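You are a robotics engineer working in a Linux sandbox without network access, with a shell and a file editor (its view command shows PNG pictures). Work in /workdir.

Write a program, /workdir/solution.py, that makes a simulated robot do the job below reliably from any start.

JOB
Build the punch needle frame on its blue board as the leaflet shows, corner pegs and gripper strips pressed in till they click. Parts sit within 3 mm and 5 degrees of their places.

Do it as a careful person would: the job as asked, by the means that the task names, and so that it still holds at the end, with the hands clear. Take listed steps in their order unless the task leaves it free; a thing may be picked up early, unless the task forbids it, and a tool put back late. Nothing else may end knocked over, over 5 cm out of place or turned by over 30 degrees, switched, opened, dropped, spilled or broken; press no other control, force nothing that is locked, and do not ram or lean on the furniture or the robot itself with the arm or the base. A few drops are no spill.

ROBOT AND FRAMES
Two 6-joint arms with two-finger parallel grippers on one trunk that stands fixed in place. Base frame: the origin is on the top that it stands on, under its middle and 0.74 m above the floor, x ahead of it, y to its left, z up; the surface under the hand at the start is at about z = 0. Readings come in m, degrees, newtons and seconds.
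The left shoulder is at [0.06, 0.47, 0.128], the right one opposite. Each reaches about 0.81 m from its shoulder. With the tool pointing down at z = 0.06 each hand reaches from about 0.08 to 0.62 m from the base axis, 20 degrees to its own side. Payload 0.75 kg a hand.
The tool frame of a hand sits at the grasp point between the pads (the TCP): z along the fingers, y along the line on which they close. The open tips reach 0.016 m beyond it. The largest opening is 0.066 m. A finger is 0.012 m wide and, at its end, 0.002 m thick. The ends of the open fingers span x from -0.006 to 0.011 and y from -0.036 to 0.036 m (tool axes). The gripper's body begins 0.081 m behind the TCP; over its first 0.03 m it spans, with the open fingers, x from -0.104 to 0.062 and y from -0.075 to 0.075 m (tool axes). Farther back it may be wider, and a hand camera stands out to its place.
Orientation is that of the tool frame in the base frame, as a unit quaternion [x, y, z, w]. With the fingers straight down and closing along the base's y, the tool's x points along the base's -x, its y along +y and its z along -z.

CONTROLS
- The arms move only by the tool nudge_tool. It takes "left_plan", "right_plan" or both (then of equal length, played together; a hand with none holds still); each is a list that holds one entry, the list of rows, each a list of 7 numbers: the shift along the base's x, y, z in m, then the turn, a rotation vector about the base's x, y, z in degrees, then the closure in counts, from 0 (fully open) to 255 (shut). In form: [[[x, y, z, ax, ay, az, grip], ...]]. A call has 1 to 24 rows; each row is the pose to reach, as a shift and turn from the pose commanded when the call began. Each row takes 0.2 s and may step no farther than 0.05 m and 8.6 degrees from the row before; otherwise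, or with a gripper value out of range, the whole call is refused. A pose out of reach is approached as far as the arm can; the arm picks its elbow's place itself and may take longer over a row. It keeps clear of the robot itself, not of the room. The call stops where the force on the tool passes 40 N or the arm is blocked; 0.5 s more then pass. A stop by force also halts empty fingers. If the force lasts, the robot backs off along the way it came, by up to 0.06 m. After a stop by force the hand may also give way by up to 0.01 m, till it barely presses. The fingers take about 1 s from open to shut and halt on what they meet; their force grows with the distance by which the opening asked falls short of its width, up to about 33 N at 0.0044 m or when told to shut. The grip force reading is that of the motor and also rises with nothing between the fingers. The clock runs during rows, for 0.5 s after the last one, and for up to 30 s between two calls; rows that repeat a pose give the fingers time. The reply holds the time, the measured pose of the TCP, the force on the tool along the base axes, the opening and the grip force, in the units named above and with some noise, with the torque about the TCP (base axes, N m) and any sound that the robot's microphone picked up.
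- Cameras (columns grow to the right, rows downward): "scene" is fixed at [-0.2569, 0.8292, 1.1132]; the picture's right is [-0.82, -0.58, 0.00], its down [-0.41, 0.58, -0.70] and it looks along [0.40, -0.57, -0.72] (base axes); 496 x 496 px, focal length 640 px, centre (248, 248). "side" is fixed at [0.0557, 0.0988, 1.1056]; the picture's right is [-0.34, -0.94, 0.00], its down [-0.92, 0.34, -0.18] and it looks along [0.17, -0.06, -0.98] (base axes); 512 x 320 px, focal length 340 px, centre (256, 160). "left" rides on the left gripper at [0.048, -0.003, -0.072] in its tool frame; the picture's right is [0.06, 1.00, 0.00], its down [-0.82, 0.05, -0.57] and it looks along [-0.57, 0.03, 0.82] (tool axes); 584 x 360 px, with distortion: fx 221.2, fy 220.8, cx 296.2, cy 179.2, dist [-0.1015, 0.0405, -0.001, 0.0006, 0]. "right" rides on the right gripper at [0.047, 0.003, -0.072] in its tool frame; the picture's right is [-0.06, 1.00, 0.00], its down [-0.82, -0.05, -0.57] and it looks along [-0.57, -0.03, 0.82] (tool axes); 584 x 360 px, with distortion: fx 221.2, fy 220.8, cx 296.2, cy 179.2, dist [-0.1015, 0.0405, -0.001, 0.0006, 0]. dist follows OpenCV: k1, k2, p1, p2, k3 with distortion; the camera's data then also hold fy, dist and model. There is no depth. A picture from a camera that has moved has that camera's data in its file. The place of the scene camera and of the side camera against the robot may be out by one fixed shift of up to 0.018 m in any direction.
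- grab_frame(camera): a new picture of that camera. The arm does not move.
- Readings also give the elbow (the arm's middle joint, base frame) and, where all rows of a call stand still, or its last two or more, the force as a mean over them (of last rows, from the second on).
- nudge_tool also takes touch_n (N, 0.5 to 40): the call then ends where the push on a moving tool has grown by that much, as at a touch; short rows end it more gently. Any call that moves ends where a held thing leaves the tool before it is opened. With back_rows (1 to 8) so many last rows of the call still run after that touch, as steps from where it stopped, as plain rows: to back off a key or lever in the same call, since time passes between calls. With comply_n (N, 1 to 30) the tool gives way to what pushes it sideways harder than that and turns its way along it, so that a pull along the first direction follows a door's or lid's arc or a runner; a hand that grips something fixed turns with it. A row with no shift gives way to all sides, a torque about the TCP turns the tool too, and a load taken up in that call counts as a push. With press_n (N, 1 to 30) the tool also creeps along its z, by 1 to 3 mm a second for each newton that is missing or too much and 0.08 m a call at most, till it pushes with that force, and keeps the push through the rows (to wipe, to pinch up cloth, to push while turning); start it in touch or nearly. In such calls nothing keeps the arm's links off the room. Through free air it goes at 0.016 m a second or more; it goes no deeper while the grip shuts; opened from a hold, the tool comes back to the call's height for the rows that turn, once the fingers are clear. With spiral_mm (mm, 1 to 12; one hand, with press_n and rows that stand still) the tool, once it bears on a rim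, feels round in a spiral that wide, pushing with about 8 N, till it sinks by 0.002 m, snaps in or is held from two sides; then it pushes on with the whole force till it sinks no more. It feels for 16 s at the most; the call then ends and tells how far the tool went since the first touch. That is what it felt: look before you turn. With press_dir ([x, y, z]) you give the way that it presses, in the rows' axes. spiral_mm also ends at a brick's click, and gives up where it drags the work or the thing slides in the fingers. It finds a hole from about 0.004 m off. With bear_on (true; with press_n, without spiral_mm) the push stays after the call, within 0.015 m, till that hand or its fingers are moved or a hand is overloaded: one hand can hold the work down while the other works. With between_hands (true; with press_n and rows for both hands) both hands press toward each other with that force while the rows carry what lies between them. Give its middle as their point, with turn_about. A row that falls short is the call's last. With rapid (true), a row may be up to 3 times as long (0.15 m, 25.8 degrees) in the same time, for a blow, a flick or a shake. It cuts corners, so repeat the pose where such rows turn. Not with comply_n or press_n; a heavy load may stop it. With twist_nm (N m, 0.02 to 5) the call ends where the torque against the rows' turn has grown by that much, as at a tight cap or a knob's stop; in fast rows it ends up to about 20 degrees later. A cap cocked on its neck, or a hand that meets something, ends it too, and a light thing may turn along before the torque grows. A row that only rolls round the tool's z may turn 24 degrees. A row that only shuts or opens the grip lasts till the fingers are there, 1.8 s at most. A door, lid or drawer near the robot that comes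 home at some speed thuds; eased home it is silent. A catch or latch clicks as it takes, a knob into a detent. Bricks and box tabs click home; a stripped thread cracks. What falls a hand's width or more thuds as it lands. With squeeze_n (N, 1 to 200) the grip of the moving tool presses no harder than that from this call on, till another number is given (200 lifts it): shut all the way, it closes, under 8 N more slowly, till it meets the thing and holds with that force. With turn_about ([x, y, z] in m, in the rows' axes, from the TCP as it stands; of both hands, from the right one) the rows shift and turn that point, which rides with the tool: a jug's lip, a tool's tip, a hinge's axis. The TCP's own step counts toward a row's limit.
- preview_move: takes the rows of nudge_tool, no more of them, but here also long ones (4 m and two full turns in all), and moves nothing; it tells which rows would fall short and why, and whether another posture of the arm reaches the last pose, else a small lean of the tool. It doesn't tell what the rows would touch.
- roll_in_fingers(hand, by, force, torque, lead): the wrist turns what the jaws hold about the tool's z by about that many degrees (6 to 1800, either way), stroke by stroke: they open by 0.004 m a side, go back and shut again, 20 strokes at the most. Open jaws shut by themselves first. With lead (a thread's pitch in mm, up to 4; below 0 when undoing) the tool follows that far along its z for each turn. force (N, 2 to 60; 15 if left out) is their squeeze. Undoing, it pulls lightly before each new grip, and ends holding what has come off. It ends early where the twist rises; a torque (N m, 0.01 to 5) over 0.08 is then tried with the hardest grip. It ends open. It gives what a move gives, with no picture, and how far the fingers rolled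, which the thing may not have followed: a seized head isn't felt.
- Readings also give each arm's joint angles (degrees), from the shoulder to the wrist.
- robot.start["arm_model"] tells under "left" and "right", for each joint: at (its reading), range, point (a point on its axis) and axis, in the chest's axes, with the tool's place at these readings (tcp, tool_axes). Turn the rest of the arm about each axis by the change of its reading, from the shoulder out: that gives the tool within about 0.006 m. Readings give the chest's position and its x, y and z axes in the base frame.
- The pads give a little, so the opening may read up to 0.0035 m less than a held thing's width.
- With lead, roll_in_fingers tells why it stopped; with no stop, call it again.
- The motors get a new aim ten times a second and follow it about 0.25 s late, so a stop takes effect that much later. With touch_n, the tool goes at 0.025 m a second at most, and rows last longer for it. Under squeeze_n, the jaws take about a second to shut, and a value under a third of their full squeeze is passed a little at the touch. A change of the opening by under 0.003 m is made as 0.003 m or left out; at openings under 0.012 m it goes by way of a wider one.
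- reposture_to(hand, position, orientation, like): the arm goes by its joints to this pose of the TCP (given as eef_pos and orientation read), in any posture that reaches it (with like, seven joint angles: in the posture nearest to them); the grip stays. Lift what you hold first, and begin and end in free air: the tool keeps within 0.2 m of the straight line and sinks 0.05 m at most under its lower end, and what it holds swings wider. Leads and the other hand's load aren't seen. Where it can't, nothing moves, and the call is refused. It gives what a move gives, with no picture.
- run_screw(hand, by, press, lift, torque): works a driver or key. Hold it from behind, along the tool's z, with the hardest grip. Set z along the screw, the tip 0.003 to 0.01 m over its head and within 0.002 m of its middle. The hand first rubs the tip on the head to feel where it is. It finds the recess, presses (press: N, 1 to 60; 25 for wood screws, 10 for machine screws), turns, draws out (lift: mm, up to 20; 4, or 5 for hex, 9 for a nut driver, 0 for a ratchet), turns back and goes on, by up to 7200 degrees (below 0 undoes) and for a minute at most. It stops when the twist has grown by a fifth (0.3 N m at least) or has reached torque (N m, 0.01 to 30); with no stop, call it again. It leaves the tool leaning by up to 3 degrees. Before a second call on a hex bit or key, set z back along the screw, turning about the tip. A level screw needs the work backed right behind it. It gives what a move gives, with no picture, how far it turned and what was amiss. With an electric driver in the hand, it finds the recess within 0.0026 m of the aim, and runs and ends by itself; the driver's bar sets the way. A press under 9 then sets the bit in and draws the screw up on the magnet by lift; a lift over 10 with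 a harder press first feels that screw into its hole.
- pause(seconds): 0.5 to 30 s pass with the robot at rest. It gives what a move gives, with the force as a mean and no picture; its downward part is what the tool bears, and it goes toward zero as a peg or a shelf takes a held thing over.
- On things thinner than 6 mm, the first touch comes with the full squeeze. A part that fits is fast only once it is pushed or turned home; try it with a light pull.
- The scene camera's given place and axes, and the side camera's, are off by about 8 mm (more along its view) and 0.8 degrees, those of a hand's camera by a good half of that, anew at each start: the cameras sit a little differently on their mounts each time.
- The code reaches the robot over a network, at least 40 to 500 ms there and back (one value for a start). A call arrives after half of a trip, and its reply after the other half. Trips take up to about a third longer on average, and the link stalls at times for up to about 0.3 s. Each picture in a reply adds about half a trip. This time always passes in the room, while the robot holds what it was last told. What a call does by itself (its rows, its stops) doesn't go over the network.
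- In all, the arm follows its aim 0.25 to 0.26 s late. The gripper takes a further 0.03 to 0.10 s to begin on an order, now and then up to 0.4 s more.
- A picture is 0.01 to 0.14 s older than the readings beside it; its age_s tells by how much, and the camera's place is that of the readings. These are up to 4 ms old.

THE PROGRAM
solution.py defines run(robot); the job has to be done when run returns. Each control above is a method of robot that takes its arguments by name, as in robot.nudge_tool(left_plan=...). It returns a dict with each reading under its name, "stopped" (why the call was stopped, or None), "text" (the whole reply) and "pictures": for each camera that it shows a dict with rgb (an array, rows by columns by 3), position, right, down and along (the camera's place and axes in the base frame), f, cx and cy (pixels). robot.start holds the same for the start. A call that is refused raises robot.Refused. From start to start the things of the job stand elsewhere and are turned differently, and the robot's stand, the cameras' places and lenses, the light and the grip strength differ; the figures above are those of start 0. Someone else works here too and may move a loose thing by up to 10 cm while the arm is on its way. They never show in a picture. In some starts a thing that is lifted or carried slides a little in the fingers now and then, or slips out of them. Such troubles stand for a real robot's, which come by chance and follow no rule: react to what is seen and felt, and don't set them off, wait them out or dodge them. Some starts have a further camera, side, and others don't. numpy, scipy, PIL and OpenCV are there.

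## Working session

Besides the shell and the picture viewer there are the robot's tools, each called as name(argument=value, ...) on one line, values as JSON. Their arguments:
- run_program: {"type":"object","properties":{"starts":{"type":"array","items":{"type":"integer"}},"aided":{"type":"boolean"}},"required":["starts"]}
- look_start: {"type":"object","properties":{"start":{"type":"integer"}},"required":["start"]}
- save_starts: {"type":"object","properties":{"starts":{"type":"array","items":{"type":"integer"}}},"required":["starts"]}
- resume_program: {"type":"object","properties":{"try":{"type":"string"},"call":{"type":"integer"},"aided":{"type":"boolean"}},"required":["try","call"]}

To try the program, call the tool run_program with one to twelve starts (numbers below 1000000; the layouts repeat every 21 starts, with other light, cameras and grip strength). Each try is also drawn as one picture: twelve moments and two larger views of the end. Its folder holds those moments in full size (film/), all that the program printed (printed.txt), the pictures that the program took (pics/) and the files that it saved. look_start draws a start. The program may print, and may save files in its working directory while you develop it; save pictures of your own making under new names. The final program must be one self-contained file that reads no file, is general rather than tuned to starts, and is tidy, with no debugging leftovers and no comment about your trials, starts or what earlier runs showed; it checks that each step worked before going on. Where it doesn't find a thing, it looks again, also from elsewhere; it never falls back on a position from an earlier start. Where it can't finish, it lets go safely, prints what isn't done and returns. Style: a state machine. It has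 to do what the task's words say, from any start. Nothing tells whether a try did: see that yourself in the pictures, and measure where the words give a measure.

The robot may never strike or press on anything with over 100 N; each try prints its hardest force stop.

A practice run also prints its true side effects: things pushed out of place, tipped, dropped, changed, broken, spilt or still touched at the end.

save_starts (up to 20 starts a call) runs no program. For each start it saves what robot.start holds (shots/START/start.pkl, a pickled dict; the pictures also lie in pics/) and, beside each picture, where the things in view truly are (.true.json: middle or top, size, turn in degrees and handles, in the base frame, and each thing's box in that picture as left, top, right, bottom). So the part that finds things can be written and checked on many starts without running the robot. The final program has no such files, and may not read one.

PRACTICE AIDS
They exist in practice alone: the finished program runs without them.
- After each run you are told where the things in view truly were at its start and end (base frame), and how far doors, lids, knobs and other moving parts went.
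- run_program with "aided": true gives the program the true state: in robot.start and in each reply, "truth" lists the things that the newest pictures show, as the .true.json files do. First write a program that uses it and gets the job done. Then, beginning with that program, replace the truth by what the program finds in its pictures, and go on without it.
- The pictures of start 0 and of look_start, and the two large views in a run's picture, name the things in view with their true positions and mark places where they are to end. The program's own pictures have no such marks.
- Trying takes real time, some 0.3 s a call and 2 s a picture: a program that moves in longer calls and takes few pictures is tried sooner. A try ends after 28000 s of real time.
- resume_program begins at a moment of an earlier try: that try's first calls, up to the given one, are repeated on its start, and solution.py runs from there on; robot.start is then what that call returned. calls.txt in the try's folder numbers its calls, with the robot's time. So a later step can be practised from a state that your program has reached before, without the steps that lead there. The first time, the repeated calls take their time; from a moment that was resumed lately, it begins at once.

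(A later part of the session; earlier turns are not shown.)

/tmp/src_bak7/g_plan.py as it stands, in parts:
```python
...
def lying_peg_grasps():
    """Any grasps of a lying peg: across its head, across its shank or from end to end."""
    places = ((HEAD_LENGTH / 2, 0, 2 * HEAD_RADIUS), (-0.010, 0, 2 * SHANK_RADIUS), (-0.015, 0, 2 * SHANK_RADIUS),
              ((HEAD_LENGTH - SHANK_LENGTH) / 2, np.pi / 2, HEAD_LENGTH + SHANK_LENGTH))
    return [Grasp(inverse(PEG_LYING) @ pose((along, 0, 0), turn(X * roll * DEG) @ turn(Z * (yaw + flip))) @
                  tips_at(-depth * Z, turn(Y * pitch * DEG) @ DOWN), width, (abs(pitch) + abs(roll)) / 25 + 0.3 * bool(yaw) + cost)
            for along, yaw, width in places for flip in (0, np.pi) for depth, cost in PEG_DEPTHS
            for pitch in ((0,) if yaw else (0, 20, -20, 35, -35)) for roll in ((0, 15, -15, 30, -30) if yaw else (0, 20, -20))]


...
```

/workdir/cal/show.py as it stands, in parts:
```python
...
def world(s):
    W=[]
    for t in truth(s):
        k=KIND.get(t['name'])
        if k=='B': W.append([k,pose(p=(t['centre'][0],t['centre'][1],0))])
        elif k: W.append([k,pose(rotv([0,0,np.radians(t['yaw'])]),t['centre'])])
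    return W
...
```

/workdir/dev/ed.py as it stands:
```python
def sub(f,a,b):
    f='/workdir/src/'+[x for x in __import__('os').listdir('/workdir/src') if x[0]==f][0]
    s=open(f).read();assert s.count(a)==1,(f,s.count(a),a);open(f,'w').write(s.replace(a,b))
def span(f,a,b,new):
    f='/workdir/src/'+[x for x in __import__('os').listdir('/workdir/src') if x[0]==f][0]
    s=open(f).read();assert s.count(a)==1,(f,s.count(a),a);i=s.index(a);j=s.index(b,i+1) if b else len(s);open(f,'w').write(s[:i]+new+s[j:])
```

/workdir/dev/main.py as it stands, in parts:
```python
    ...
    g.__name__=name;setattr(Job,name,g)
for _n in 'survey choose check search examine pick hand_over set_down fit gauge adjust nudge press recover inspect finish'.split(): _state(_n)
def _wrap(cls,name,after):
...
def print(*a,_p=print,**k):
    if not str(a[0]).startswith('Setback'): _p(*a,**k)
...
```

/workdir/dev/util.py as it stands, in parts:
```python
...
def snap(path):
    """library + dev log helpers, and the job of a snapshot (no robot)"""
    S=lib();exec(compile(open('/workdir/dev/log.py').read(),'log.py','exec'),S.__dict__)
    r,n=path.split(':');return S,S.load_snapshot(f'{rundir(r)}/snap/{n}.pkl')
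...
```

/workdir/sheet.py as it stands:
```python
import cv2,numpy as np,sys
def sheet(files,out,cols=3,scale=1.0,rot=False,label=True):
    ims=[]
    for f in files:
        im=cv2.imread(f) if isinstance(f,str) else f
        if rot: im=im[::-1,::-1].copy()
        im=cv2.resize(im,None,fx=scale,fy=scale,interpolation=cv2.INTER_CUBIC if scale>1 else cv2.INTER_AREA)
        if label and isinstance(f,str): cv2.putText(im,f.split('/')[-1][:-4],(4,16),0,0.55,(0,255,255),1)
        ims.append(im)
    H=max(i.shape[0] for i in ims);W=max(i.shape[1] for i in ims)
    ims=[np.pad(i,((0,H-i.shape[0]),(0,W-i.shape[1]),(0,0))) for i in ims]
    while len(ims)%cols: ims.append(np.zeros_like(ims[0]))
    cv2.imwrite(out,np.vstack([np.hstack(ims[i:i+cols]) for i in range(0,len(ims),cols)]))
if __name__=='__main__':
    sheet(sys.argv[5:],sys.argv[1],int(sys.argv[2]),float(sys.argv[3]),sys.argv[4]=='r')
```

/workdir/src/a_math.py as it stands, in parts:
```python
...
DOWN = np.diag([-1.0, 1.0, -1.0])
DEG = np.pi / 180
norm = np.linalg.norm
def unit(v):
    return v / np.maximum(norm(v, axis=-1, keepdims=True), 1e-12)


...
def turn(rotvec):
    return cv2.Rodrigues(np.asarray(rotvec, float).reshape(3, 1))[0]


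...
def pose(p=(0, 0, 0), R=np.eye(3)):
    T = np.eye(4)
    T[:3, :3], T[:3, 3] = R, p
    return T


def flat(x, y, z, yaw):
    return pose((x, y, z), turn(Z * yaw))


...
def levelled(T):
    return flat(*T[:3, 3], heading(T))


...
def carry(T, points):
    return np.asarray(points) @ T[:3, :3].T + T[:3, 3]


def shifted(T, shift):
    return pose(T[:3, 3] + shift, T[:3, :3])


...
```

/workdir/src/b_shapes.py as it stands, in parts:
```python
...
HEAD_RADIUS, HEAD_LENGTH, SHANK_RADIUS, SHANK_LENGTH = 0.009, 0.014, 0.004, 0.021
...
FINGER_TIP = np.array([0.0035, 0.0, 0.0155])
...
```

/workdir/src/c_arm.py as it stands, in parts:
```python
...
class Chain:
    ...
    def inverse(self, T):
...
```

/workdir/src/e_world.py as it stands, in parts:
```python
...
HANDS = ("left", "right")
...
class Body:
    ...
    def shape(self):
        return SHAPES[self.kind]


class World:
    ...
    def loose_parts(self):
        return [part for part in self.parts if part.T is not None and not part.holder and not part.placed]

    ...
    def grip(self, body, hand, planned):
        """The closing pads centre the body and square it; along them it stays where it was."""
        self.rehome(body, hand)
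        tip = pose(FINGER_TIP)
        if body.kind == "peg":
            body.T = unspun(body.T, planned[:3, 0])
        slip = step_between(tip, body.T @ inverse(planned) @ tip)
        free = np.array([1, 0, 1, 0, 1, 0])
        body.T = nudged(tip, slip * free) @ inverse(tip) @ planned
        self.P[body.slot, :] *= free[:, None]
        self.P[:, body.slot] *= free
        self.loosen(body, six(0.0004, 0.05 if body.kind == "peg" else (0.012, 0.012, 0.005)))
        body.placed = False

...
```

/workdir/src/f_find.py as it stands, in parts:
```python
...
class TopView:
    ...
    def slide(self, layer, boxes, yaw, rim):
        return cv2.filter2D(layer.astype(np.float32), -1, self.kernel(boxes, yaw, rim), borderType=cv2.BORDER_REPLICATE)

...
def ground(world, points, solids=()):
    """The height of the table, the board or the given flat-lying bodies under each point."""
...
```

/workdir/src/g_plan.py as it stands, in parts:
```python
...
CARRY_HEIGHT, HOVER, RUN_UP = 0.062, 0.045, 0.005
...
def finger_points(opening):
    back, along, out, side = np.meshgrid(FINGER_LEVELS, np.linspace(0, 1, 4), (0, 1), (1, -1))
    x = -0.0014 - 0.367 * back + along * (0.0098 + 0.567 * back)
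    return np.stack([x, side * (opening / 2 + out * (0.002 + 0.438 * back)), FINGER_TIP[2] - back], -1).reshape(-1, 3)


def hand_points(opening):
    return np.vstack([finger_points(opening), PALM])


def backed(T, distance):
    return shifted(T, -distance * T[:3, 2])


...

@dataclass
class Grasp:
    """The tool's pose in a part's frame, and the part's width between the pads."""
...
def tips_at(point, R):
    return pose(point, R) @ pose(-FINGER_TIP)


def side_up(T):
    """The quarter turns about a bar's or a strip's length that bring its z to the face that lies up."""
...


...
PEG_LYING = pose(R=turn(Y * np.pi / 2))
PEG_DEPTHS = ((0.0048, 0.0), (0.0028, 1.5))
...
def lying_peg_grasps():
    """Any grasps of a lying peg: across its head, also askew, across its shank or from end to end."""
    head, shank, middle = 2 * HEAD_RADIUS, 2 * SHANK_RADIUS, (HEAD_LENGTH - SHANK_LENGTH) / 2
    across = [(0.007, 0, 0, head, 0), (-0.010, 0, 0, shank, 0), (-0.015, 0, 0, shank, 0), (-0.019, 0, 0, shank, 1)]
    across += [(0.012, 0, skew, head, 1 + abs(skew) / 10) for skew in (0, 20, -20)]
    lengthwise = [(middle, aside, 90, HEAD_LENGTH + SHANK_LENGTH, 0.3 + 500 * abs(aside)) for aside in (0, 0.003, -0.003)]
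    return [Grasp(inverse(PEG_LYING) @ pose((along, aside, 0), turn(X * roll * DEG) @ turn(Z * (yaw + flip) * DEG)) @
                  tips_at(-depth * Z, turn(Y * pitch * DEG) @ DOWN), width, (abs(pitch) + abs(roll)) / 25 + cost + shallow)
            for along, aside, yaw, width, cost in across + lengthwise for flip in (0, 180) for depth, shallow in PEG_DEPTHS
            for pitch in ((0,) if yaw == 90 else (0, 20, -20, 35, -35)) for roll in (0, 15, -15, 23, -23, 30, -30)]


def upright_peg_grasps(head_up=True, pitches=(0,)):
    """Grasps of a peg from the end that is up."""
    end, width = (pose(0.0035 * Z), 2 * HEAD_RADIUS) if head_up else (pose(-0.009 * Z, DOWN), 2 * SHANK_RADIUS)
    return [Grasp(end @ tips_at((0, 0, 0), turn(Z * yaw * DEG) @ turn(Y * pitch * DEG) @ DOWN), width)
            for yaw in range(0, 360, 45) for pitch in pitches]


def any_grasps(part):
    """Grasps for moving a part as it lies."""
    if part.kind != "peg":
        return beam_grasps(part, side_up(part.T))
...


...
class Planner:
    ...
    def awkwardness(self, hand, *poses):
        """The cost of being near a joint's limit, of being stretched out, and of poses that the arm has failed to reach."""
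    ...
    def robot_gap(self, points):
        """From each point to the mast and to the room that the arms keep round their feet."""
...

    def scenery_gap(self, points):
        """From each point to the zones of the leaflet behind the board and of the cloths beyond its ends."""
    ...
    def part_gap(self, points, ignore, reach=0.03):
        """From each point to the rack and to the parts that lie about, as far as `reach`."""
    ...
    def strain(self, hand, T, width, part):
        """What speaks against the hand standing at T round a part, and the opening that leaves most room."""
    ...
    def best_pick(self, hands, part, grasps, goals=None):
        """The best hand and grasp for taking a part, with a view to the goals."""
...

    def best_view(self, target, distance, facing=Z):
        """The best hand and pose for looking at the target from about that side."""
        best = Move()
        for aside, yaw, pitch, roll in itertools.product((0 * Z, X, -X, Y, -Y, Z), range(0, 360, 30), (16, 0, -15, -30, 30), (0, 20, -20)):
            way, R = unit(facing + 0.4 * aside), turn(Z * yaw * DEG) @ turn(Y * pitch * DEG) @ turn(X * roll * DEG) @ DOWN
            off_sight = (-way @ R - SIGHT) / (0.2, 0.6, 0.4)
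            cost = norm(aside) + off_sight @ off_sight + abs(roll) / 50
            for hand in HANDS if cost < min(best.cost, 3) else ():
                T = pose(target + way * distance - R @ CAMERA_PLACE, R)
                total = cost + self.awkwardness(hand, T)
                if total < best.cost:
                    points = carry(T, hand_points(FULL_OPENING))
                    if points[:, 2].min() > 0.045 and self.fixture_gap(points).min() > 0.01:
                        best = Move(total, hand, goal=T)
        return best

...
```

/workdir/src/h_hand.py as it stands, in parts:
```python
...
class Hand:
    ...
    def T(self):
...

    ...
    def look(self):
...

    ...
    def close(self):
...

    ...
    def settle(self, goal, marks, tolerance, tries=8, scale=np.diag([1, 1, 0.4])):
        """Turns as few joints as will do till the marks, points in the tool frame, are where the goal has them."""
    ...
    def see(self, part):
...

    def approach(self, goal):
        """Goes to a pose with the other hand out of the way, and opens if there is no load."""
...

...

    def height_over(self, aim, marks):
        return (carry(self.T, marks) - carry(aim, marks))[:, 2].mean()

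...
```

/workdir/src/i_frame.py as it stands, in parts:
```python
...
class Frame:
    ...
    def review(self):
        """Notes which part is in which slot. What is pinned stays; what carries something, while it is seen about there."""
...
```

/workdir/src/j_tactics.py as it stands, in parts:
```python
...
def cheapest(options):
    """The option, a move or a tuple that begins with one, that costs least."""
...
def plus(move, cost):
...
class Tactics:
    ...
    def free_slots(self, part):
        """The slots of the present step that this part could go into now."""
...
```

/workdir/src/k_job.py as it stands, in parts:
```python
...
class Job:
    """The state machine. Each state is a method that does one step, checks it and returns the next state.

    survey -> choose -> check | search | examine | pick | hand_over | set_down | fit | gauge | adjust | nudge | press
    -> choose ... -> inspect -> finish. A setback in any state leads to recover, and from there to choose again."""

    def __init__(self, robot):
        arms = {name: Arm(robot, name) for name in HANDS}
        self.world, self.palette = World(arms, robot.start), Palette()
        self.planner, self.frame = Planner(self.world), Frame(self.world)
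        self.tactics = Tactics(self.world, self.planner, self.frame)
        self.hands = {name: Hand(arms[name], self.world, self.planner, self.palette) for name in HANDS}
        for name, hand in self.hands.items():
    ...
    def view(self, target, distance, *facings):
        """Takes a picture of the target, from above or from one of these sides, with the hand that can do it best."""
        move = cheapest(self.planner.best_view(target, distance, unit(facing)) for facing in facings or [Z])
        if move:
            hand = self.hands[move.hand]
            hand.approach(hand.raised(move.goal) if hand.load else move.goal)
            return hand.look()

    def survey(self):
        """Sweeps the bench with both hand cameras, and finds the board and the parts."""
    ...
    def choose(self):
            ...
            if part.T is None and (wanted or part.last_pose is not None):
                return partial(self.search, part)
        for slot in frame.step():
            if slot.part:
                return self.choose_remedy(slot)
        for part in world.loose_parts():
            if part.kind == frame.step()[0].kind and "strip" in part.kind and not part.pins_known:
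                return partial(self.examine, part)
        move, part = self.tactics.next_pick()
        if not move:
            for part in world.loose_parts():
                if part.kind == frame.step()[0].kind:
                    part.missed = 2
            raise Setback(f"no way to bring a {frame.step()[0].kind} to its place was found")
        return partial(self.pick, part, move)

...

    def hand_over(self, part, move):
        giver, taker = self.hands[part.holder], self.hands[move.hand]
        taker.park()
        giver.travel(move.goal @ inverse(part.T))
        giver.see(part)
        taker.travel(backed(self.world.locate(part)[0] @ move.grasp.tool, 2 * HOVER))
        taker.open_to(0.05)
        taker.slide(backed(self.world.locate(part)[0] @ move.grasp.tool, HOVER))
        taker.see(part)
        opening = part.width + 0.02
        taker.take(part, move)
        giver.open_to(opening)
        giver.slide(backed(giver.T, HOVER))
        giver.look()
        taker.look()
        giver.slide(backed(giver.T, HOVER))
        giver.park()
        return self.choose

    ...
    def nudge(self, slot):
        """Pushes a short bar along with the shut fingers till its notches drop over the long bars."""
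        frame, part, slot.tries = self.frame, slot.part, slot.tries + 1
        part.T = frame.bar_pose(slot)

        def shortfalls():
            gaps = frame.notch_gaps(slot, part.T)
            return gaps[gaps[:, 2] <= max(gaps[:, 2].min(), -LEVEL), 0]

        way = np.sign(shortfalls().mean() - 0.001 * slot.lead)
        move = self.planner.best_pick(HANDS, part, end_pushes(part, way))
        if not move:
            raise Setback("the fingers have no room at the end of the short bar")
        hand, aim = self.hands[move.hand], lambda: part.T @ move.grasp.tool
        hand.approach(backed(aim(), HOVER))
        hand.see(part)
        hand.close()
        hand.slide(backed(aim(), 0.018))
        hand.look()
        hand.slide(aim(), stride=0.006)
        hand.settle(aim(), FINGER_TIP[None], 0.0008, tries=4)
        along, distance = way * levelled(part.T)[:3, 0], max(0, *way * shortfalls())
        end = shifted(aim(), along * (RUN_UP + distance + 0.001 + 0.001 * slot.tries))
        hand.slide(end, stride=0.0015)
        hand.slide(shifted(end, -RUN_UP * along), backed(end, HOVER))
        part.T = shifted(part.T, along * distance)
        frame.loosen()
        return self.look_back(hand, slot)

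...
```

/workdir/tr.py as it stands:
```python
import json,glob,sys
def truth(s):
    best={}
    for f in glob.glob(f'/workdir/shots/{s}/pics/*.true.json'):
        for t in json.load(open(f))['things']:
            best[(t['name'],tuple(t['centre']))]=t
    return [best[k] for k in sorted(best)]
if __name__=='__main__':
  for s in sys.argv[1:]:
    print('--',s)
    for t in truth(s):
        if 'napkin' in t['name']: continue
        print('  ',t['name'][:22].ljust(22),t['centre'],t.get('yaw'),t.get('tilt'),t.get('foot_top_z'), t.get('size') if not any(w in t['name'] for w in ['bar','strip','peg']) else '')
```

View /workdir/v/a.png

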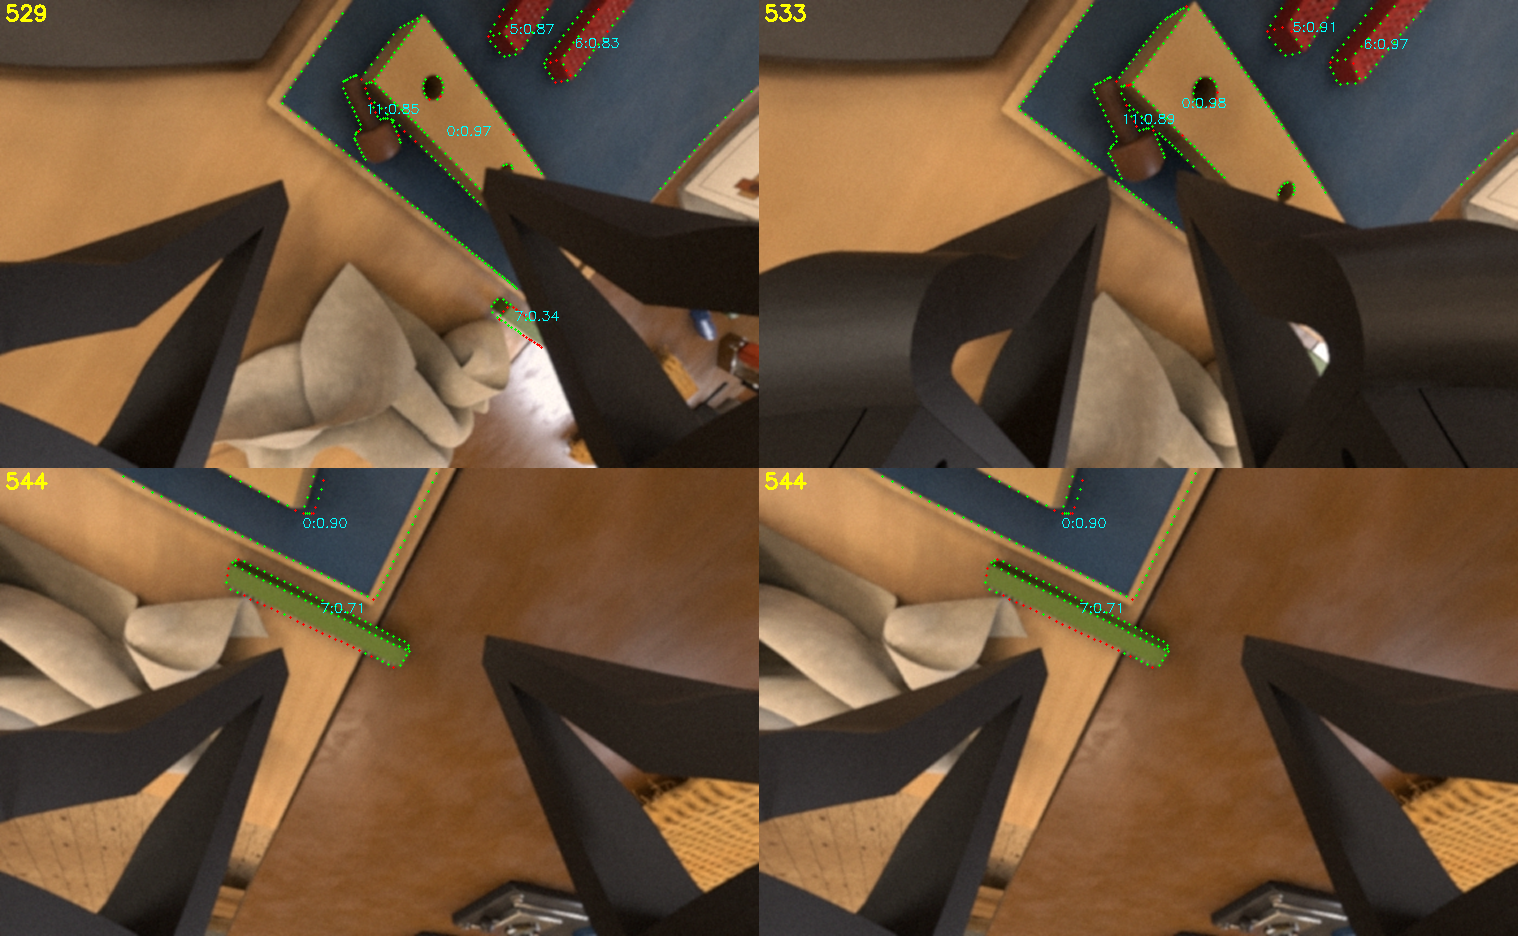

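```bash
cd /workdir; cat src/j_tactics.py; sed -n '/^def finger_lines/,/^SHAPES/p' src/b_shapes.py; cat dev/t34.py
```

```text
# ------------------------------------------------------------------ tactics

BUILDER, FEEDER = HANDS
DETOUR = 5.0


def cheapest(options):
    """The option, a move or a tuple that begins with one, that costs least."""
    return min(options, key=lambda option: (option[0] if isinstance(option, tuple) else option).cost)


def plus(move, cost):
    return replace(move, cost=move.cost + cost)


class Tactics:
    """Finds each part's way to its slot: straight there, by way of the other hand, or by way of a better place."""

    def __init__(self, world, planner, frame):
        self.world, self.planner, self.frame = world, planner, frame

    def free_slots(self, part):
        """The slots of the present step that this part could go into now."""
        return [slot for slot in self.frame.step() if slot.kind == part.kind and not slot.part
                and all(blocker is part for blocker in self.frame.blockers(slot))]

    def seats(self, part):
        return [goal for slot in self.free_slots(part) for goal in self.frame.goals(slot)]

    def resting_places(self, part, hand, up):
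        """Poses on free ground, with the face `up` up, where the hand that needs the part next reaches it."""
        next_hand = BUILDER if part.kind != "peg" and up[2, 2] > 0.5 else FEEDER
        goals = []
        for cost, x, y, yaw in self.planner.spots(part, {hand, next_hand}, self.frame.site):
            for T in (resting(self.world, part.kind, x, y, yaw + flip) for flip in (0, np.pi)):
                if part.kind == "peg":
                    tip = carry(T, MARKS["peg"][0])
                    goals += [(cost + 10, pose(tip, turn(-T[:3, 1] * 50 * DEG)) @ pose(-tip) @ T)]
                    cost += min(10, cheapest(Move(self.planner.awkwardness(FEEDER, T @ g.tool)) for g in shank_grasps()).cost)
                else:
                    T = shifted(T, Z * (abs(up[:3, 2] @ part.shape.high) - part.shape.high[2])) @ inverse(up)
                goals.append((cost, T))
        return goals

    def shifting(self, part, hands=HANDS):
        """The best way to take a part in order to set it down elsewhere."""
        up = np.eye(4) if part.kind == "peg" else side_up(part.T)
        moves = [self.planner.best_pick([hand], part, any_grasps(part), self.resting_places(part, hand, up))
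                 for hand in hands if self.planner.best_pick([hand], part, any_grasps(part))]
        return plus(cheapest(moves + [Move()]), DETOUR * (1 + part.moves))

    def fetching(self, part, hands=HANDS):
        """The best way to take a part, whether it is wanted now or only in the way."""
        planner, seats, feeder = self.planner, self.seats(part), [hand for hand in hands if hand == FEEDER]
        if not seats:
            direct = Move()
        elif part.kind != "peg":
            up = side_up(part.T)
            if up[2, 2] > 0.5:
                direct = planner.best_pick(hands, part, beam_grasps(part, up), seats)
            else:
                direct = planner.best_pick(hands, part, beam_grasps(part, up, at_end=True))
        elif part.T[2, 2] > 0.9:
            direct = planner.best_pick(hands, part, upright_peg_grasps(), seats)
        else:
            direct = planner.best_pick(feeder, part, shank_grasps() if part.T[2, 2] > -0.9 else [])
        return direct if direct.cost < DETOUR else cheapest([direct, self.shifting(part, hands)])

    def next_pick(self):
        """A part that is wanted; else one that blocks a slot; else a neighbour that leaves the fingers no room."""
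        step, loose = self.frame.step(), self.world.loose_parts()
        wanted = [part for part in loose if part.kind == step[0].kind]
        groups = [[part for part in wanted if self.free_slots(part)], min(map(self.frame.blockers, step), key=len)]
        crowded = [part.T for part in wanted + groups[1]] + [self.frame.seat(slot) for slot in step]
        nearness = lambda part: part.shape.distance(carry(inverse(part.T), np.array(crowded)[:, :3, 3])).min()
        groups += [[part] for part in sorted(loose, key=nearness) if part.kind != step[0].kind and nearness(part) < 0.05]
        for group in groups:
            move, part = cheapest([(self.fetching(part), part) for part in group] + [(Move(), None)])
            if move:
                return move, part
        return Move(), None

    def fitting(self, part):
        """The best slot for a held part, if the hand has it from above."""
        held = Grasp(inverse(part.T), part.width)
        slots = self.free_slots(part) if part.T[2, 2] < -0.8 else []
        return cheapest([(self.planner.best_place(part.holder, part, held, self.frame.goals(slot)), slot) for slot in slots] + [(Move(), None)])

    def handing(self, part):
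        """The best way for the other hand to take a held part from above, or at least a quarter turn nearer to it."""
        taker, seats = other_hand(part.holder), self.seats(part)
        if part.T[2, 2] < -0.8 or not seats:
            return Move()
        if part.kind == "peg":
            grasps = [g for g in upright_peg_grasps() if self.planner.best_place(taker, part, g, seats, DETOUR)]
        else:
            grasps = beam_grasps(part, np.eye(4) if part.T[2, 2] < 0.7 else pose(R=turn(X * np.pi / 2)))
        return self.planner.best_meeting(part, grasps)

    def setting_down(self, part):
        up = np.eye(4) if part.kind == "peg" else side_up(pose(R=DOWN) @ part.T)
        goals = [(cost + 500 * height, shifted(T, Z * height))
                 for cost, T in self.resting_places(part, part.holder, up) for height in (0, 0.004, 0.008, 0.016)]
        return plus(self.planner.best_place(part.holder, part, Grasp(inverse(part.T), part.width), goals), DETOUR * (1 + part.moves))
def finger_lines(width, side):
    """One finger's edges in the tool frame: far inner root, far tip, near tip, outer tip and outer shoulder."""
    far, near = np.array([-0.0014, width / 2, 0.0155]), np.array([0.0084, width / 2, 0.0155])
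    outer = near + 0.002 * Y
    return np.array([far + 0.085 * np.array([-0.367, 0.103, -1]), far, near, outer,
                     outer + 0.036 * np.array([0.2, 0.438, -1])]) * [1, side, 1]


def finger_shape(width):
    shape = Shape(ROBOT)
    for side in (1, -1):
        root, far, near, outer, shoulder = finger_lines(width, side)
        for a, b, span, out in ((far, root, (0.05, 0.65), -side * Y), (far, near, (0.15, 0.85), -side * Y),
                                (outer, shoulder, (0.06, 0.72), X + Z)):
            shape.edge(a + (b - a) * span[0], a + (b - a) * span[1], out / 99 + Z, out / 99 - Z)
    shape.boxes = np.zeros((0, 6))
    return shape.done((-0.03, -0.05, -0.05), (0.02, 0.05, 0.02))


SHAPES = {"board": board_shape(), "peg": PegShape(),
from plansim import *
import plansim
rng=np.random.default_rng(int(sys.argv[1]));N=int(sys.argv[2]);bad=0;n=0;shift=0
for L in (16,19,13,3,5,2):
    job=world_of(L);W=job.world;F=job.frame
    pegs=[p for p in W.parts if p.kind=='peg'];peg=pegs[0]
    for slot,part in zip(F.longs+F.shorts,W.parts[:4]): part.T=F.seat(slot);part.placed=True;slot.part=part
    for p in W.parts[4:]: p.T=None
    k=0
    while k<N:
        u,v,yaw=rng.uniform(-.2,.16),rng.uniform(-.46,-.3),rng.uniform(0,6.28)
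        x,y,_=carry(W.board.T,np.array([u,v,0]));T=hanging(resting(W,'peg',x,y,yaw),-Z);peg.T=None
        core=carry(T,np.outer(np.linspace(-.019,.012,8),Z));rad=np.where(np.linspace(-.019,.012,8)>-.002,.009,.004)
        if (core[:,2]-rad-ground(W,core)<-.0005).any() or (job.planner.part_gap(core,None)<rad-.0002).any() or np.hypot(x-.06,y+.47)<.138: continue
        k+=1;n+=1;peg.T=T;t=time.time();m=job.tactics.fetching(peg);shift+=m.cost>=5
        if m.cost>12: bad+=not m;print(L,'u %.0f v %.0f yaw %.0f r %.3f cost %.1f'%(u*1e3,v*1e3,yaw/DEG,np.hypot(x-.06,y+.47),m.cost),'%.1fs'%(time.time()-t),flush=True)
print('bad',bad,'shift',shift,'of',n)
```

```bash
cd /workdir/dev; cat > /tmp/e6.py <<'EOF'
from ed import *
span('g','''    """Any grasps of a lying peg''','''    lengthwise =''','''    """Any grasps of a lying peg: across its head, across its shank or from end to end."""
    head, shank, middle = 2 * HEAD_RADIUS, 2 * SHANK_RADIUS, (HEAD_LENGTH - SHANK_LENGTH) / 2
    across = [(0.007, 0, 0, head, 0), (0.011, 0, 0, head, 2), (-0.010, 0, 0, shank, 0), (-0.015, 0, 0, shank, 0), (-0.019, 0, 0, shank, 1)]
''')
sub('g','''@dataclass
class Move:''','''def shoves(part):
    """For the ends and sides of a lying part, the way to push in its own axes and poses of the shut fingers a little short of it."""
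    up = inverse(PEG_LYING) if part.kind == "peg" else side_up(part.T)
    corners = carry(inverse(up), part.shape.corners)
    low, high = corners.min(0), corners.max(0)
    places = [(low * X, X), (high * X, -X)] + [(0.6 * end * X - high * way, way) for end in (low, high) for way in (Y, -Y)]
    for place, way in places:
        tip = place - (RUN_UP + 0.008) * way + Z * max(low[2] + 0.004, high[2] - 0.013)
        yield up[:3, :3] @ way, [Grasp(up @ tips_at(tip, turn(lean * DEG) @ turn(Z * yaw * DEG) @ DOWN), 0.0, norm(lean) / 40)
                                 for yaw in range(0, 360, 45) for lean in (0 * X, 25 * X, -25 * X, 25 * Y, -25 * Y)]


@dataclass
class Move:''')
sub('j','''    def next_pick(self):''','''    def shoving(self, part):
        """The best way, if any pays, to push a part that is hard to take to where that is easier."""
        planner, start = self.planner, part.T
        hardship = lambda: planner.best_pick(HANDS, part, any_grasps(part)).cost
        best, bound = Move(), hardship() - 3 - part.moves
        corners = part.shape.corners
        core = carry(start, np.linspace(corners.min(0), corners.max(0), 9) * (Z if part.kind == "peg" else X))
        for way, grasps in shoves(part) if part.kind != "peg" or abs(start[2, 2]) < 0.5 else ():
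            way, gap = unit(start[:3, :3] @ way * (1, 1, 0)), planner.part_gap(core, part, 0.008).min()
            for distance in (0.02, 0.04, 0.07):
                if planner.part_gap(np.linspace(core, core + distance * way, 8).reshape(-1, 3), part).min() < gap - 0.002:
                    break
                goal = shifted(start, distance * way)
                drop = ground(self.world, start[:3, 3]) - ground(self.world, goal[:3, 3])
                move = planner.best_pick(HANDS, part, grasps, [(20 * distance + 200 * abs(drop), goal)])
                if move.cost < bound and planner.part_gap(carry(start @ move.grasp.tool, finger_points(0)), None).min() > 0:
                    part.T = shifted(goal, -drop * Z)
                    move, part.T = replace(plus(move, hardship()), goal=part.T), start
                    if move.cost < bound:
                        best, bound = move, move.cost
        return best

    def next_pick(self):''')
EOF
PYTHONPATH=. python3 /tmp/e6.py; grep -n "def best_place" -A12 ../src/g_plan.py
```

```text
199:    def best_place(self, hand, part, grasp, goals, bound=np.inf):
200-        """The best of the goals, each a cost and a pose of the part, for a part held in that grasp."""
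201-        best = Move()
202-        if part.kind == "peg":
203-            grasp = replace(grasp, tool=inverse(hanging(inverse(grasp.tool), Z)))
204-        for cost, goal in sorted(goals, key=lambda g: g[0]):
205-            if cost < min(best.cost, bound):
206-                strain, opening = self.strain(hand, goal @ grasp.tool, grasp.width, part)
207-                if cost + strain < best.cost:
208-                    best = Move(cost + strain, hand, grasp, opening, goal)
209-        return best
210-
211-    def best_pick(self, hands, part, grasps, goals=None):
```

```bash
cd /workdir/dev; cat > /tmp/e7.py <<'EOF'
from ed import *
span('j','''    def shoving(self, part):''','''    def next_pick(self):''','''    def shoving(self, part):
        """The best way, if any pays, to push a part that is hard to take to where that is easier."""
        planner, start, best = self.planner, part.T, Move()
        hardship = lambda: planner.best_pick(HANDS, part, any_grasps(part)).cost
        bound = hardship() - 2 - part.moves
        core = carry(start, np.linspace(part.shape.low, part.shape.high, 9) * (Z if part.kind == "peg" else X))
        gap = planner.part_gap(core, part, 0.008).min()
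        for way, grasps in shoves(part) if part.kind != "peg" or abs(start[2, 2]) < 0.5 else ():
            for push in np.outer((0.02, 0.04, 0.07), unit(start[:3, :3] @ way * (1, 1, 0))):
                if planner.part_gap(np.linspace(core, core + push, 8).reshape(-1, 3), part).min() < gap - 0.002:
                    break
                drop = ground(self.world, start[:3, 3]) - ground(self.world, start[:3, 3] + push)
                move = plus(planner.best_shove(part, grasps, push), 20 * norm(push) + 200 * abs(drop))
                if move.cost < bound:
                    part.T = shifted(start, push - drop * Z)
                    move, part.T = replace(plus(move, hardship()), goal=part.T), start
                if move.cost < bound:
                    best, bound = move, move.cost
        return best

    def next_shove(self):
        """A push for a wanted part, or for one that blocks a slot."""
        step = self.frame.step()
        parts = [part for part in self.world.loose_parts() if self.free_slots(part)] or min(map(self.frame.blockers, step), key=len)
        return cheapest([(self.shoving(part), part) for part in parts] + [(Move(), None)])

''')
sub('g','''    def best_view(self''','''    def best_shove(self, part, grasps, push):
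        """The best hand and pose of the shut fingers for pushing a part by so much."""
        best = Move()
        for grasp, hand in itertools.product(grasps, HANDS):
            cost = grasp.cost
            for share, ignore in ((0, None), (0.5, part), (1, part)):
                if cost < best.cost:
                    cost += self.strain(hand, shifted(part.T @ grasp.tool, share * push), 0.0, ignore)[0] / 2
            if cost < best.cost:
                best = Move(cost, hand, grasp)
        return best

    def best_view(self''')
sub('j','''DETOUR = 5.0''','''DETOUR, CRAMPED = 5.0, 12.0''')
sub('k','''        move, part = self.tactics.next_pick()
        if not move:
''','''        move, part = self.tactics.next_pick()
        if move.cost > CRAMPED:
            shove, cramped = self.tactics.next_shove()
            if shove:
                return partial(self.shove, cramped, shove)
        if not move:
''')
sub('k','''    def hand_over(self, part, move):''','''    def shove(self, part, move):
        """Pushes a part that the fingers can't get round into the open."""
        hand, push = self.hands[move.hand], (move.goal - part.T)[:3, 3] * (1, 1, 0)
        hand.reach_beside(part, move.grasp)
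        hand.sweep(part.T @ move.grasp.tool, unit(push), norm(push) + 0.002, stride=0.003)
        part.T, part.moves, part.missed = move.goal, part.moves + 1, 2
        return self.choose

    def hand_over(self, part, move):''')
span('k','''        hand, aim = self.hands[move.hand], lambda: part.T @ move.grasp.tool
        hand.approach(backed(aim(), HOVER))
        hand.see(part)
        hand.close()
        hand.slide(backed(aim(), 0.018))''','''        part.T = shifted(part.T, along * distance)''','''        hand = self.hands[move.hand]
        hand.reach_beside(part, move.grasp)
        along, distance = way * levelled(part.T)[:3, 0], max(0, *way * shortfalls())
        hand.sweep(part.T @ move.grasp.tool, along, distance + 0.001 + 0.001 * slot.tries, stride=0.0015)
''')
sub('h','''    def height_over(self, aim, marks):''','''    def reach_beside(self, part, grasp):
        """Brings the shut fingers down next to a part."""
        aim = lambda: part.T @ grasp.tool
        self.approach(backed(aim(), HOVER))
        self.see(part)
        self.close()
        self.slide(backed(aim(), 0.018))
        self.look()
        self.slide(aim(), stride=0.006)
        self.settle(aim(), FINGER_TIP[None], 0.0008, tries=4)

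    def sweep(self, start, way, distance, stride):
        """Pushes what lies a run-up ahead of the fingers by so much, and draws back."""
        end = shifted(start, way * (RUN_UP + distance))
        self.slide(end, stride=stride)
        self.slide(shifted(end, -RUN_UP * way), backed(end, HOVER))

    def height_over(self, aim, marks):''')
sub('k','''search | examine | pick | hand_over | set_down | fit | gauge | adjust | nudge | press
    -> choose''','''search | examine | shove | pick | hand_over | set_down | fit | gauge | adjust | nudge
    | press -> choose''')
EOF
PYTHONPATH=. python3 /tmp/e7.py; sed -i 's/examine pick hand_over/examine shove pick hand_over/' main.py; cat > t42.py <<'EOF'
from util import *
import time
for n in (523,556):
    S,job=snap(f'040_start142:{n}');job.frame.review();t=time.time();m,p=job.tactics.next_pick();print('pick',m.cost,time.time()-t)
    m,p=job.tactics.next_shove();print('shove',m.cost,m.hand,time.time()-t)
    if m: T=p.T@m.grasp.tool;print(p.T[:3,3],p.T[:3,2],m.goal[:3,3],S.carry(T,S.FINGER_TIP),T[:3,:3])
EOF
OMP_NUM_THREADS=1 python3 t42.py; cat s.py | head -40
```

```text
pick inf 0.9478614330291748
shove inf None 3.6415886878967285
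pick inf 1.0575988292694092
shove inf None 3.721710681915283
"""s.py RUNPREFIX: one-line story of each try"""
import sys,glob,re
for d in sorted(x for p in sys.argv[1:] for x in glob.glob(f'/workdir/runs/{p}*')):
    o=[];st=int(d.split('start')[1])
    for l in open(d+'/notes.txt'):
        w=l.split()
        if len(w)<2: continue
        n,k=w[0],w[1]
        if k in('PICK','SET_DOWN','HAND_OVER'): o.append({'PICK':f'|{n}:','SET_DOWN':'S','HAND_OVER':'H'}[k]+(w[2][1:]+w[3][1].upper() if k=='PICK' else ''))
        elif k=='FIT': o.append('F')
        elif k in('ADJUST','NUDGE','PRESS','CHECK','SEARCH'): o.append(k.lower()+w[2])
        elif k=='lower': o.append('v')
        elif k=='insert' and w[2]=='False': o.append('X')
        elif k=='INSPECT': o.append('I')
        elif k=='push': o.append('+' if w[2]=='True' else '-')
        elif k=='SETBACK': o.append(f'\n     <{n} '+' '.join(w[2:])[:70]+'>')
        elif k=='!' and 'passed its limit' in l: o.append('!'+re.search(r'at (\d+) N',l+' at 0 N').group(1))
        elif k=='!' and ('thud' in l or 'crack' in l): o.append('THUD')
        elif k=='END': o.append(f'END {n} cpu{w[3]}')
        elif k=='Traceback': o.append('CRASH')
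        elif k=='find_parts' and '[]' not in l: o.append('lost'+l[l.index('['):l.index(']')+1].replace(' ',''))
    print(d.split('/')[-1],f'L{st%21}',' '.join(o).replace('v v','vv').replace('v v','vv'))
```

```bash
cd /workdir/dev; sed -i "s/'CHECK','SEARCH')/'CHECK','SEARCH','SHOVE')/" s.py; cat > t42.py <<'EOF'
from util import *
import time
for n in (523,556):
    S,job=snap(f'040_start142:{n}');job.frame.review();p=job.world.bodies[11];pl=job.planner;start=p.T
    core=S.carry(start,np.linspace(p.shape.low,p.shape.high,9)*S.Z);print(start[:3,3],start[:3,2],pl.part_gap(core,p)*1e3)
    for way,gs in S.shoves(p):
        w=S.unit(start[:3,:3]@way*(1,1,0));o=[]
        for d in (.02,.04,.07):
            push=w*d;m=pl.best_shove(p,gs,push);drop=S.ground(job.world,start[:3,3])-S.ground(job.world,start[:3,3]+push)
            p.T=S.shifted(start,push-drop*S.Z);h=pl.best_pick(S.HANDS,p,S.any_grasps(p)).cost;p.T=start
            o.append('gap%.0f s%.1f h%.1f'%(pl.part_gap(np.linspace(core,core+push,8).reshape(-1,3),p).min()*1e3,m.cost,h))
        print(w.round(1),o)
        best=[]
        for g in gs:
            T=start@g.tool;P=S.carry(T,S.hand_points(.004));best.append((pl.robot_gap(P).min()*1e3,pl.part_gap(P,None).min()*1e3,pl.awkwardness('right',T,S.backed(T,.045))))
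        print('    ',[np.round(b,1).tolist() for b in sorted(best,key=lambda b:-min(b[0]+5,b[1]))[:4]])
EOF
OMP_NUM_THREADS=1 python3 t42.py
```

```text
[ 0.21 -0.51  0.02] [ 0.91 -0.41 -0.  ] [ 5.39  3.67  5.27  7.05  8.82 10.6  12.38 14.15 15.93]
[ 0.9 -0.4 -0. ] ['gap4 sinf h2.7', 'gap4 sinf h0.8', 'gap4 sinf h4.3']
     [[-7.7, -1.6, 0.0], [-8.2, -1.6, 0.0], [-7.5, -3.7, 0.0], [-9.5, -2.6, inf]]
[-0.9  0.4  0. ] ['gap4 s1.7 hinf', 'gap4 sinf hinf', 'gap4 sinf hinf']
     [[53.5, 9.9, 0.0], [53.3, 9.9, 0.0], [52.8, 9.1, 0.0], [51.4, 9.1, inf]]
[0.4 0.9 0. ] ['gap-9 sinf hinf', 'gap-9 sinf hinf', 'gap-9 sinf h1.0']
     [[6.8, 8.4, 0.0], [10.4, 6.2, 0.0], [12.3, 6.0, 0.0], [10.4, 5.8, 0.0]]
[-0.4 -0.9 -0. ] ['gap4 sinf h0.7', 'gap4 sinf h2.7', 'gap4 sinf h1.6']
     [[2.3, -11.0, 0.1], [-9.0, -11.0, 0.2], [-6.6, -11.0, 0.1], [0.3, -11.0, 0.1]]
[0.4 0.9 0. ] ['gap-9 s1.5 hinf', 'gap-9 sinf hinf', 'gap-9 sinf h1.0']
     [[13.6, 9.5, 0.0], [9.1, 8.7, 0.0], [9.2, 8.7, 0.0], [8.3, 7.4, 0.0]]
[-0.4 -0.9 -0. ] ['gap4 sinf h0.7', 'gap4 sinf h2.7', 'gap4 sinf h1.6']
     [[2.6, -9.9, 0.1], [9.1, -10.0, 0.1], [9.6, -10.2, 0.1], [31.5, -10.4, 0.0]]
[ 0.2  -0.5   0.01] [ 0.99 -0.05  0.09] [17.19 13.51 10.36  8.39  8.22  8.43  8.64  8.84  9.05]
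[ 1.  -0.1  0. ] ['gap8 sinf hinf', 'gap8 sinf h5.0', 'gap8 sinf h4.0']
     [[-15.8, 0.9, 0.0], [-18.0, -1.6, 0.0], [-20.7, 0.3, 0.0], [-21.3, 0.3, 0.0]]
[-1.   0.1 -0. ] ['gap8 s3.9 hinf', 'gap8 sinf hinf', 'gap8 sinf hinf']
     [[14.0, 5.8, 0.0], [18.2, 3.8, 0.0], [18.7, 3.6, 0.0], [23.9, 2.1, 0.0]]
[0.1 1.  0. ] ['gap-8 sinf hinf', 'gap-8 sinf hinf', 'gap-8 sinf h0.9']
     [[2.8, 8.4, 0.0], [1.6, 12.4, 0.0], [5.4, 6.2, 0.0], [5.9, 6.0, 0.0]]
[-0.1 -1.   0. ] ['gap8 sinf h1.2', 'gap8 sinf h4.5', 'gap8 sinf h5.5']
     [[-3.4, -6.8, inf], [-13.0, -3.5, 0.6], [3.1, -8.5, 0.0], [1.0, -8.7, 0.0]]
[0.1 1.  0. ] ['gap-8 s2.5 hinf', 'gap-8 sinf hinf', 'gap-8 sinf h0.9']
     [[10.6, 9.5, 0.0], [5.1, 8.7, 0.0], [8.8, 8.7, 0.0], [18.3, 7.4, 0.0]]
[-0.1 -1.   0. ] ['gap8 sinf h1.2', 'gap8 sinf h4.5', 'gap8 sinf h5.5']
     [[7.9, -10.1, 0.3], [-4.0, -10.1, 0.4], [-4.2, -10.1, 0.4], [-7.2, -10.1, 0.3]]
```

```bash
cd /workdir/dev; cat > /tmp/e8.py <<'EOF'
from ed import *
span('g','''    """Any grasps of a lying peg''','''def upright_peg_grasps''','''    """Any grasps of a lying peg: from end to end, or across its head or shank. Next to a wall the tool leans away from it
    and stands off the middle, so that one finger grazes the peg."""
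    head, shank, middle = 2 * HEAD_RADIUS, 2 * SHANK_RADIUS, (HEAD_LENGTH - SHANK_LENGTH) / 2
    leans = [(0, 0)] + [(side * roll, -side * aside) for side in (1, -1) for roll, aside in ((15, 0), (23, 0), (30, 0), (25, 0.003))]
    across = [(along, aside, roll, 0, pitch, width, cost + 1000 * abs(aside))
              for along, width, cost in ((0.007, head, 0), (0.01, head, 1), (-0.007, shank, 0.5), (-0.010, shank, 0), (-0.015, shank, 0), (-0.019, shank, 1))
              for roll, aside in leans for pitch in (0, 20, -20, 35, -35)]
    lengthwise = [(middle, aside, roll, 90, 0, HEAD_LENGTH + SHANK_LENGTH, 0.3 + 500 * abs(aside))
                  for roll in (0, 15, -15, 30, -30) for aside in (0, 0.003, -0.003)]
    return [Grasp(inverse(PEG_LYING) @ pose(R=turn(X * roll * DEG)) @ flat(along, aside, 0, (yaw + flip) * DEG) @
                  tips_at(-depth * Z, turn(Y * pitch * DEG) @ DOWN), width, (abs(pitch) + abs(roll)) / 25 + cost + shallow)
            for along, aside, roll, yaw, pitch, width, cost in across + lengthwise for flip in (0, 180) for depth, shallow in PEG_DEPTHS]


''')
sub('e','''        tip = pose(FINGER_TIP)
''','''        tip, planned = pose(FINGER_TIP), shifted(planned, -Y * carry(planned, body.shape.corners.mean(0)))
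''')
EOF
PYTHONPATH=. python3 /tmp/e8.py; cat > t42.py <<'EOF'
from util import *
import time
for n in (523,556):
    S,job=snap(f'040_start142:{n}');job.frame.review();t=time.time();m,p=job.tactics.next_pick();print('pick',m.cost,m.opening,time.time()-t)
    if m: 
        T=S.PEG_LYING@m.grasp.tool;print(S.carry(T,S.FINGER_TIP)*1e3,T[:3,:3],m.grasp.cost,job.planner.part_gap(S.carry(p.T@m.grasp.tool,S.finger_points(m.opening)),p).min())
EOF
OMP_NUM_THREADS=1 python3 t42.py; OMP_NUM_THREADS=1 timeout 500 python3 t34.py 1 15
```

```text
pick inf None 1.4619040489196777
pick inf None 1.5035734176635742
3 u 27 v -361 yaw 12 r 0.306 cost 14.8 2.5s
bad 0 shift 16 of 90
```

```bash
cd /workdir/dev; cat > t42.py <<'EOF'
from util import *
for n in (523,556):
    S,job=snap(f'040_start142:{n}');job.frame.review();p=job.world.bodies[11];pl=job.planner;R=[];print(p.T[:3,3],p.T[:3,2],p.T[:3,0])
    for g in S.any_grasps(p):
        T=p.T@g.tool;P=S.carry(T,S.hand_points(g.width+.004));L=S.PEG_LYING@g.tool
        R.append((pl.robot_gap(P).min()*1e3,pl.part_gap(P,p).min()*1e3,(P[:,2]-S.ground(job.world,P)).min()*1e3,pl.scenery_gap(P).min()*1e3,pl.awkwardness('right',T,S.backed(T,.045)),*S.carry(L,S.FINGER_TIP)*1e3,*L[:3,2],L[0,0]))
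    R=np.array(R);R=R[np.argsort(-np.minimum(R[:,0]+5,R[:,1]))];print(R[:8].round(1))
EOF
OMP_NUM_THREADS=1 python3 t42.py
```

```text
[ 0.21 -0.51  0.02] [ 0.91 -0.41 -0.  ] [-0.  0. -1.]
[[ 35.1   4.4  -3.  -21.1   0.   10.   -1.5  -3.8  -0.6   0.3  -0.7   0.8]
 [ 35.1   4.4  -3.  -27.3   0.   10.   -1.5  -3.8  -0.6   0.3  -0.7  -0.8]
 [ 34.6   3.7  -1.9 -11.3   0.   10.   -1.5  -3.8  -0.3   0.4  -0.9  -0.9]
 [ 23.    3.7  -1.9  -6.2   0.   10.   -1.5  -3.8  -0.3   0.4  -0.9   0.9]
 [ 35.2   3.6  -4.8 -22.9   0.   10.   -0.7  -5.6  -0.6   0.3  -0.7   0.8]
 [ 35.2   3.6  -4.8 -29.2   0.   10.   -0.7  -5.6  -0.6   0.3  -0.7  -0.8]
 [ 32.1   3.2  -2.9 -27.3   0.    7.   -1.5  -3.8  -0.6   0.3  -0.7  -0.8]
 [ 32.1   3.2  -2.9 -21.    0.    7.   -1.5  -3.8  -0.6   0.3  -0.7   0.8]]
[ 0.2  -0.5   0.01] [ 0.99 -0.05  0.09] [ 0.09 -0.   -1.  ]
[[  6.1   1.8  -2.5  -2.8   0.   -7.   -1.5  -3.8  -0.3   0.4  -0.9   0.9]
 [  3.1   1.6  -2.8  -3.1   0.  -10.   -1.5  -3.8  -0.3   0.4  -0.9   0.9]
 [ 10.    1.4  -2.5  -5.5   0.   -7.   -1.5  -3.8  -0.3   0.4  -0.9  -0.9]
 [ -1.8   1.3  -3.2  -3.5   0.  -15.   -1.5  -3.8  -0.3   0.4  -0.9   0.9]
 [  7.    1.3  -2.8  -5.8   0.  -10.   -1.5  -3.8  -0.3   0.4  -0.9  -0.9]
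 [  2.1   1.   -3.2  -6.2   0.  -15.   -1.5  -3.8  -0.3   0.4  -0.9  -0.9]
 [  6.1   0.9  -4.3  -4.6   0.   -7.   -0.7  -5.6  -0.3   0.4  -0.9   0.9]
 [ -1.8   0.8  -3.6  -6.6   0.  -19.   -1.5  -3.8  -0.3   0.4  -0.9  -0.9]]
```

```bash
cd /workdir/dev; sed -i 's/(30, 0), (25, 0.003))\]/(30, 0), (10, 0.003), (17, 0.003))]/' ../src/g_plan.py; sed -i 's/np.minimum(R\[:,0\]+5,R\[:,1\])/np.minimum(np.minimum(R[:,0]+5,R[:,1]),3*R[:,2])/' t42.py; OMP_NUM_THREADS=1 python3 t42.py
```

```text
[ 0.21 -0.51  0.02] [ 0.91 -0.41 -0.  ] [-0.  0. -1.]
[[ 35.    2.5   0.6  -7.2   inf  10.   -2.5  -3.3  -0.6   0.1  -0.8   0.8]
 [ 35.    2.9   0.6 -25.1   0.   10.   -2.5  -3.3  -0.6   0.1  -0.8  -0.8]
 [ 32.    1.7   0.6 -23.8   0.    7.   -2.5  -3.3  -0.6   0.1  -0.8  -0.8]
 [ 34.5   1.6   2.    0.9   0.   10.   -2.5  -3.3  -0.3   0.2  -0.9  -0.9]
 [ 32.    1.3   0.6  -7.2   inf   7.   -2.5  -3.3  -0.6   0.1  -0.8   0.8]
 [ 18.7   1.4   0.4 -10.1   0.5  -7.   -2.1  -3.6  -0.6   0.2  -0.8   0.8]
 [ 18.7   1.4   0.4 -18.9   0.   -7.   -2.1  -3.6  -0.6   0.2  -0.8  -0.8]
 [ 26.5   1.    2.    4.1   inf  10.   -2.5  -3.3  -0.3   0.2  -0.9   0.9]]
[ 0.2  -0.5   0.01] [ 0.99 -0.05  0.09] [ 0.09 -0.   -1.  ]
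[[ -5.3   0.8  -0.5  21.7   0.2  -7.   -2.1  -3.6   0.    0.3  -1.   -1. ]
 [ -4.8  -1.9   0.6  26.    0.3  -7.    0.7  -2.7   0.    0.3  -1.   -1. ]
 [ 10.1  -2.4  -0.1  19.7   0.   -7.   -2.5  -3.3  -0.3   0.2  -0.9  -0.9]
 [  7.1  -2.5  -0.4  19.4   0.  -10.   -2.5  -3.3  -0.3   0.2  -0.9  -0.9]
 [ -7.7  -0.8   0.7  26.9   0.3  -7.   -2.5  -3.3   0.    0.2  -1.   -1. ]
 [  2.2  -2.7  -0.8  19.    0.  -15.   -2.5  -3.3  -0.3   0.2  -0.9  -0.9]
 [ -6.7  -3.1  -0.2  15.4   0.   -7.    0.7  -2.7  -0.3   0.2  -0.9   0.9]
 [ 13.   -3.1  -0.5  16.1   0.1  10.   -2.1  -3.6   0.    0.3  -1.   -1. ]]
```

```bash
cd /workdir/dev; cat > /tmp/e9.py <<'EOF'
from ed import *
span('g','''    """For the ends and sides of a lying part''','''        yield up[:3''','''    """For the ends and sides of a lying part, and for a peg's shoulder, the way to push in the part's own axes
    and poses of the shut fingers a little short of that place."""
    up = inverse(PEG_LYING) if part.kind == "peg" else side_up(part.T)
    corners = carry(inverse(up), part.shape.corners)
    low, high = corners.min(0), corners.max(0)
    level = Z * max(low[2] + 0.004, high[2] - 0.013)
    places = [(low * X + level, X), (high * X + level, -X)] + [(Z * (SHANK_RADIUS + 0.0016), X)] * (part.kind == "peg")
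    places += [(0.6 * end * X - high * way + level, way) for end in (low, high) for way in (Y, -Y)]
    for place, way in places:
        tip = place - (RUN_UP + 0.008) * way
''')
EOF
PYTHONPATH=. python3 /tmp/e9.py; cat > t42.py <<'EOF'
from util import *
import time
for n in (523,556):
    S,job=snap(f'040_start142:{n}');job.frame.review();t=time.time();m,p=job.tactics.next_pick();print('pick',m.cost,m.opening,time.time()-t)
    if m: T=S.PEG_LYING@m.grasp.tool;print(S.carry(T,S.FINGER_TIP)*1e3,T[:3,2],m.grasp.cost)
    m,p=job.tactics.next_shove();print('shove',m.cost,m.hand,time.time()-t)
    if m: T=p.T@m.grasp.tool;print(p.T[:3,3],p.T[:3,2],m.goal[:3,3],S.carry(T,S.FINGER_TIP),T[:3,:3])
EOF
OMP_NUM_THREADS=1 python3 t42.py
```

```text
pick 16.8708852552054 0.022 3.538343667984009
[10.   -2.47 -3.28] [-0.34  0.16 -0.93] 6.7
shove inf None 8.091874361038208
pick inf None 1.8518199920654297
shove inf None 6.273932218551636
```

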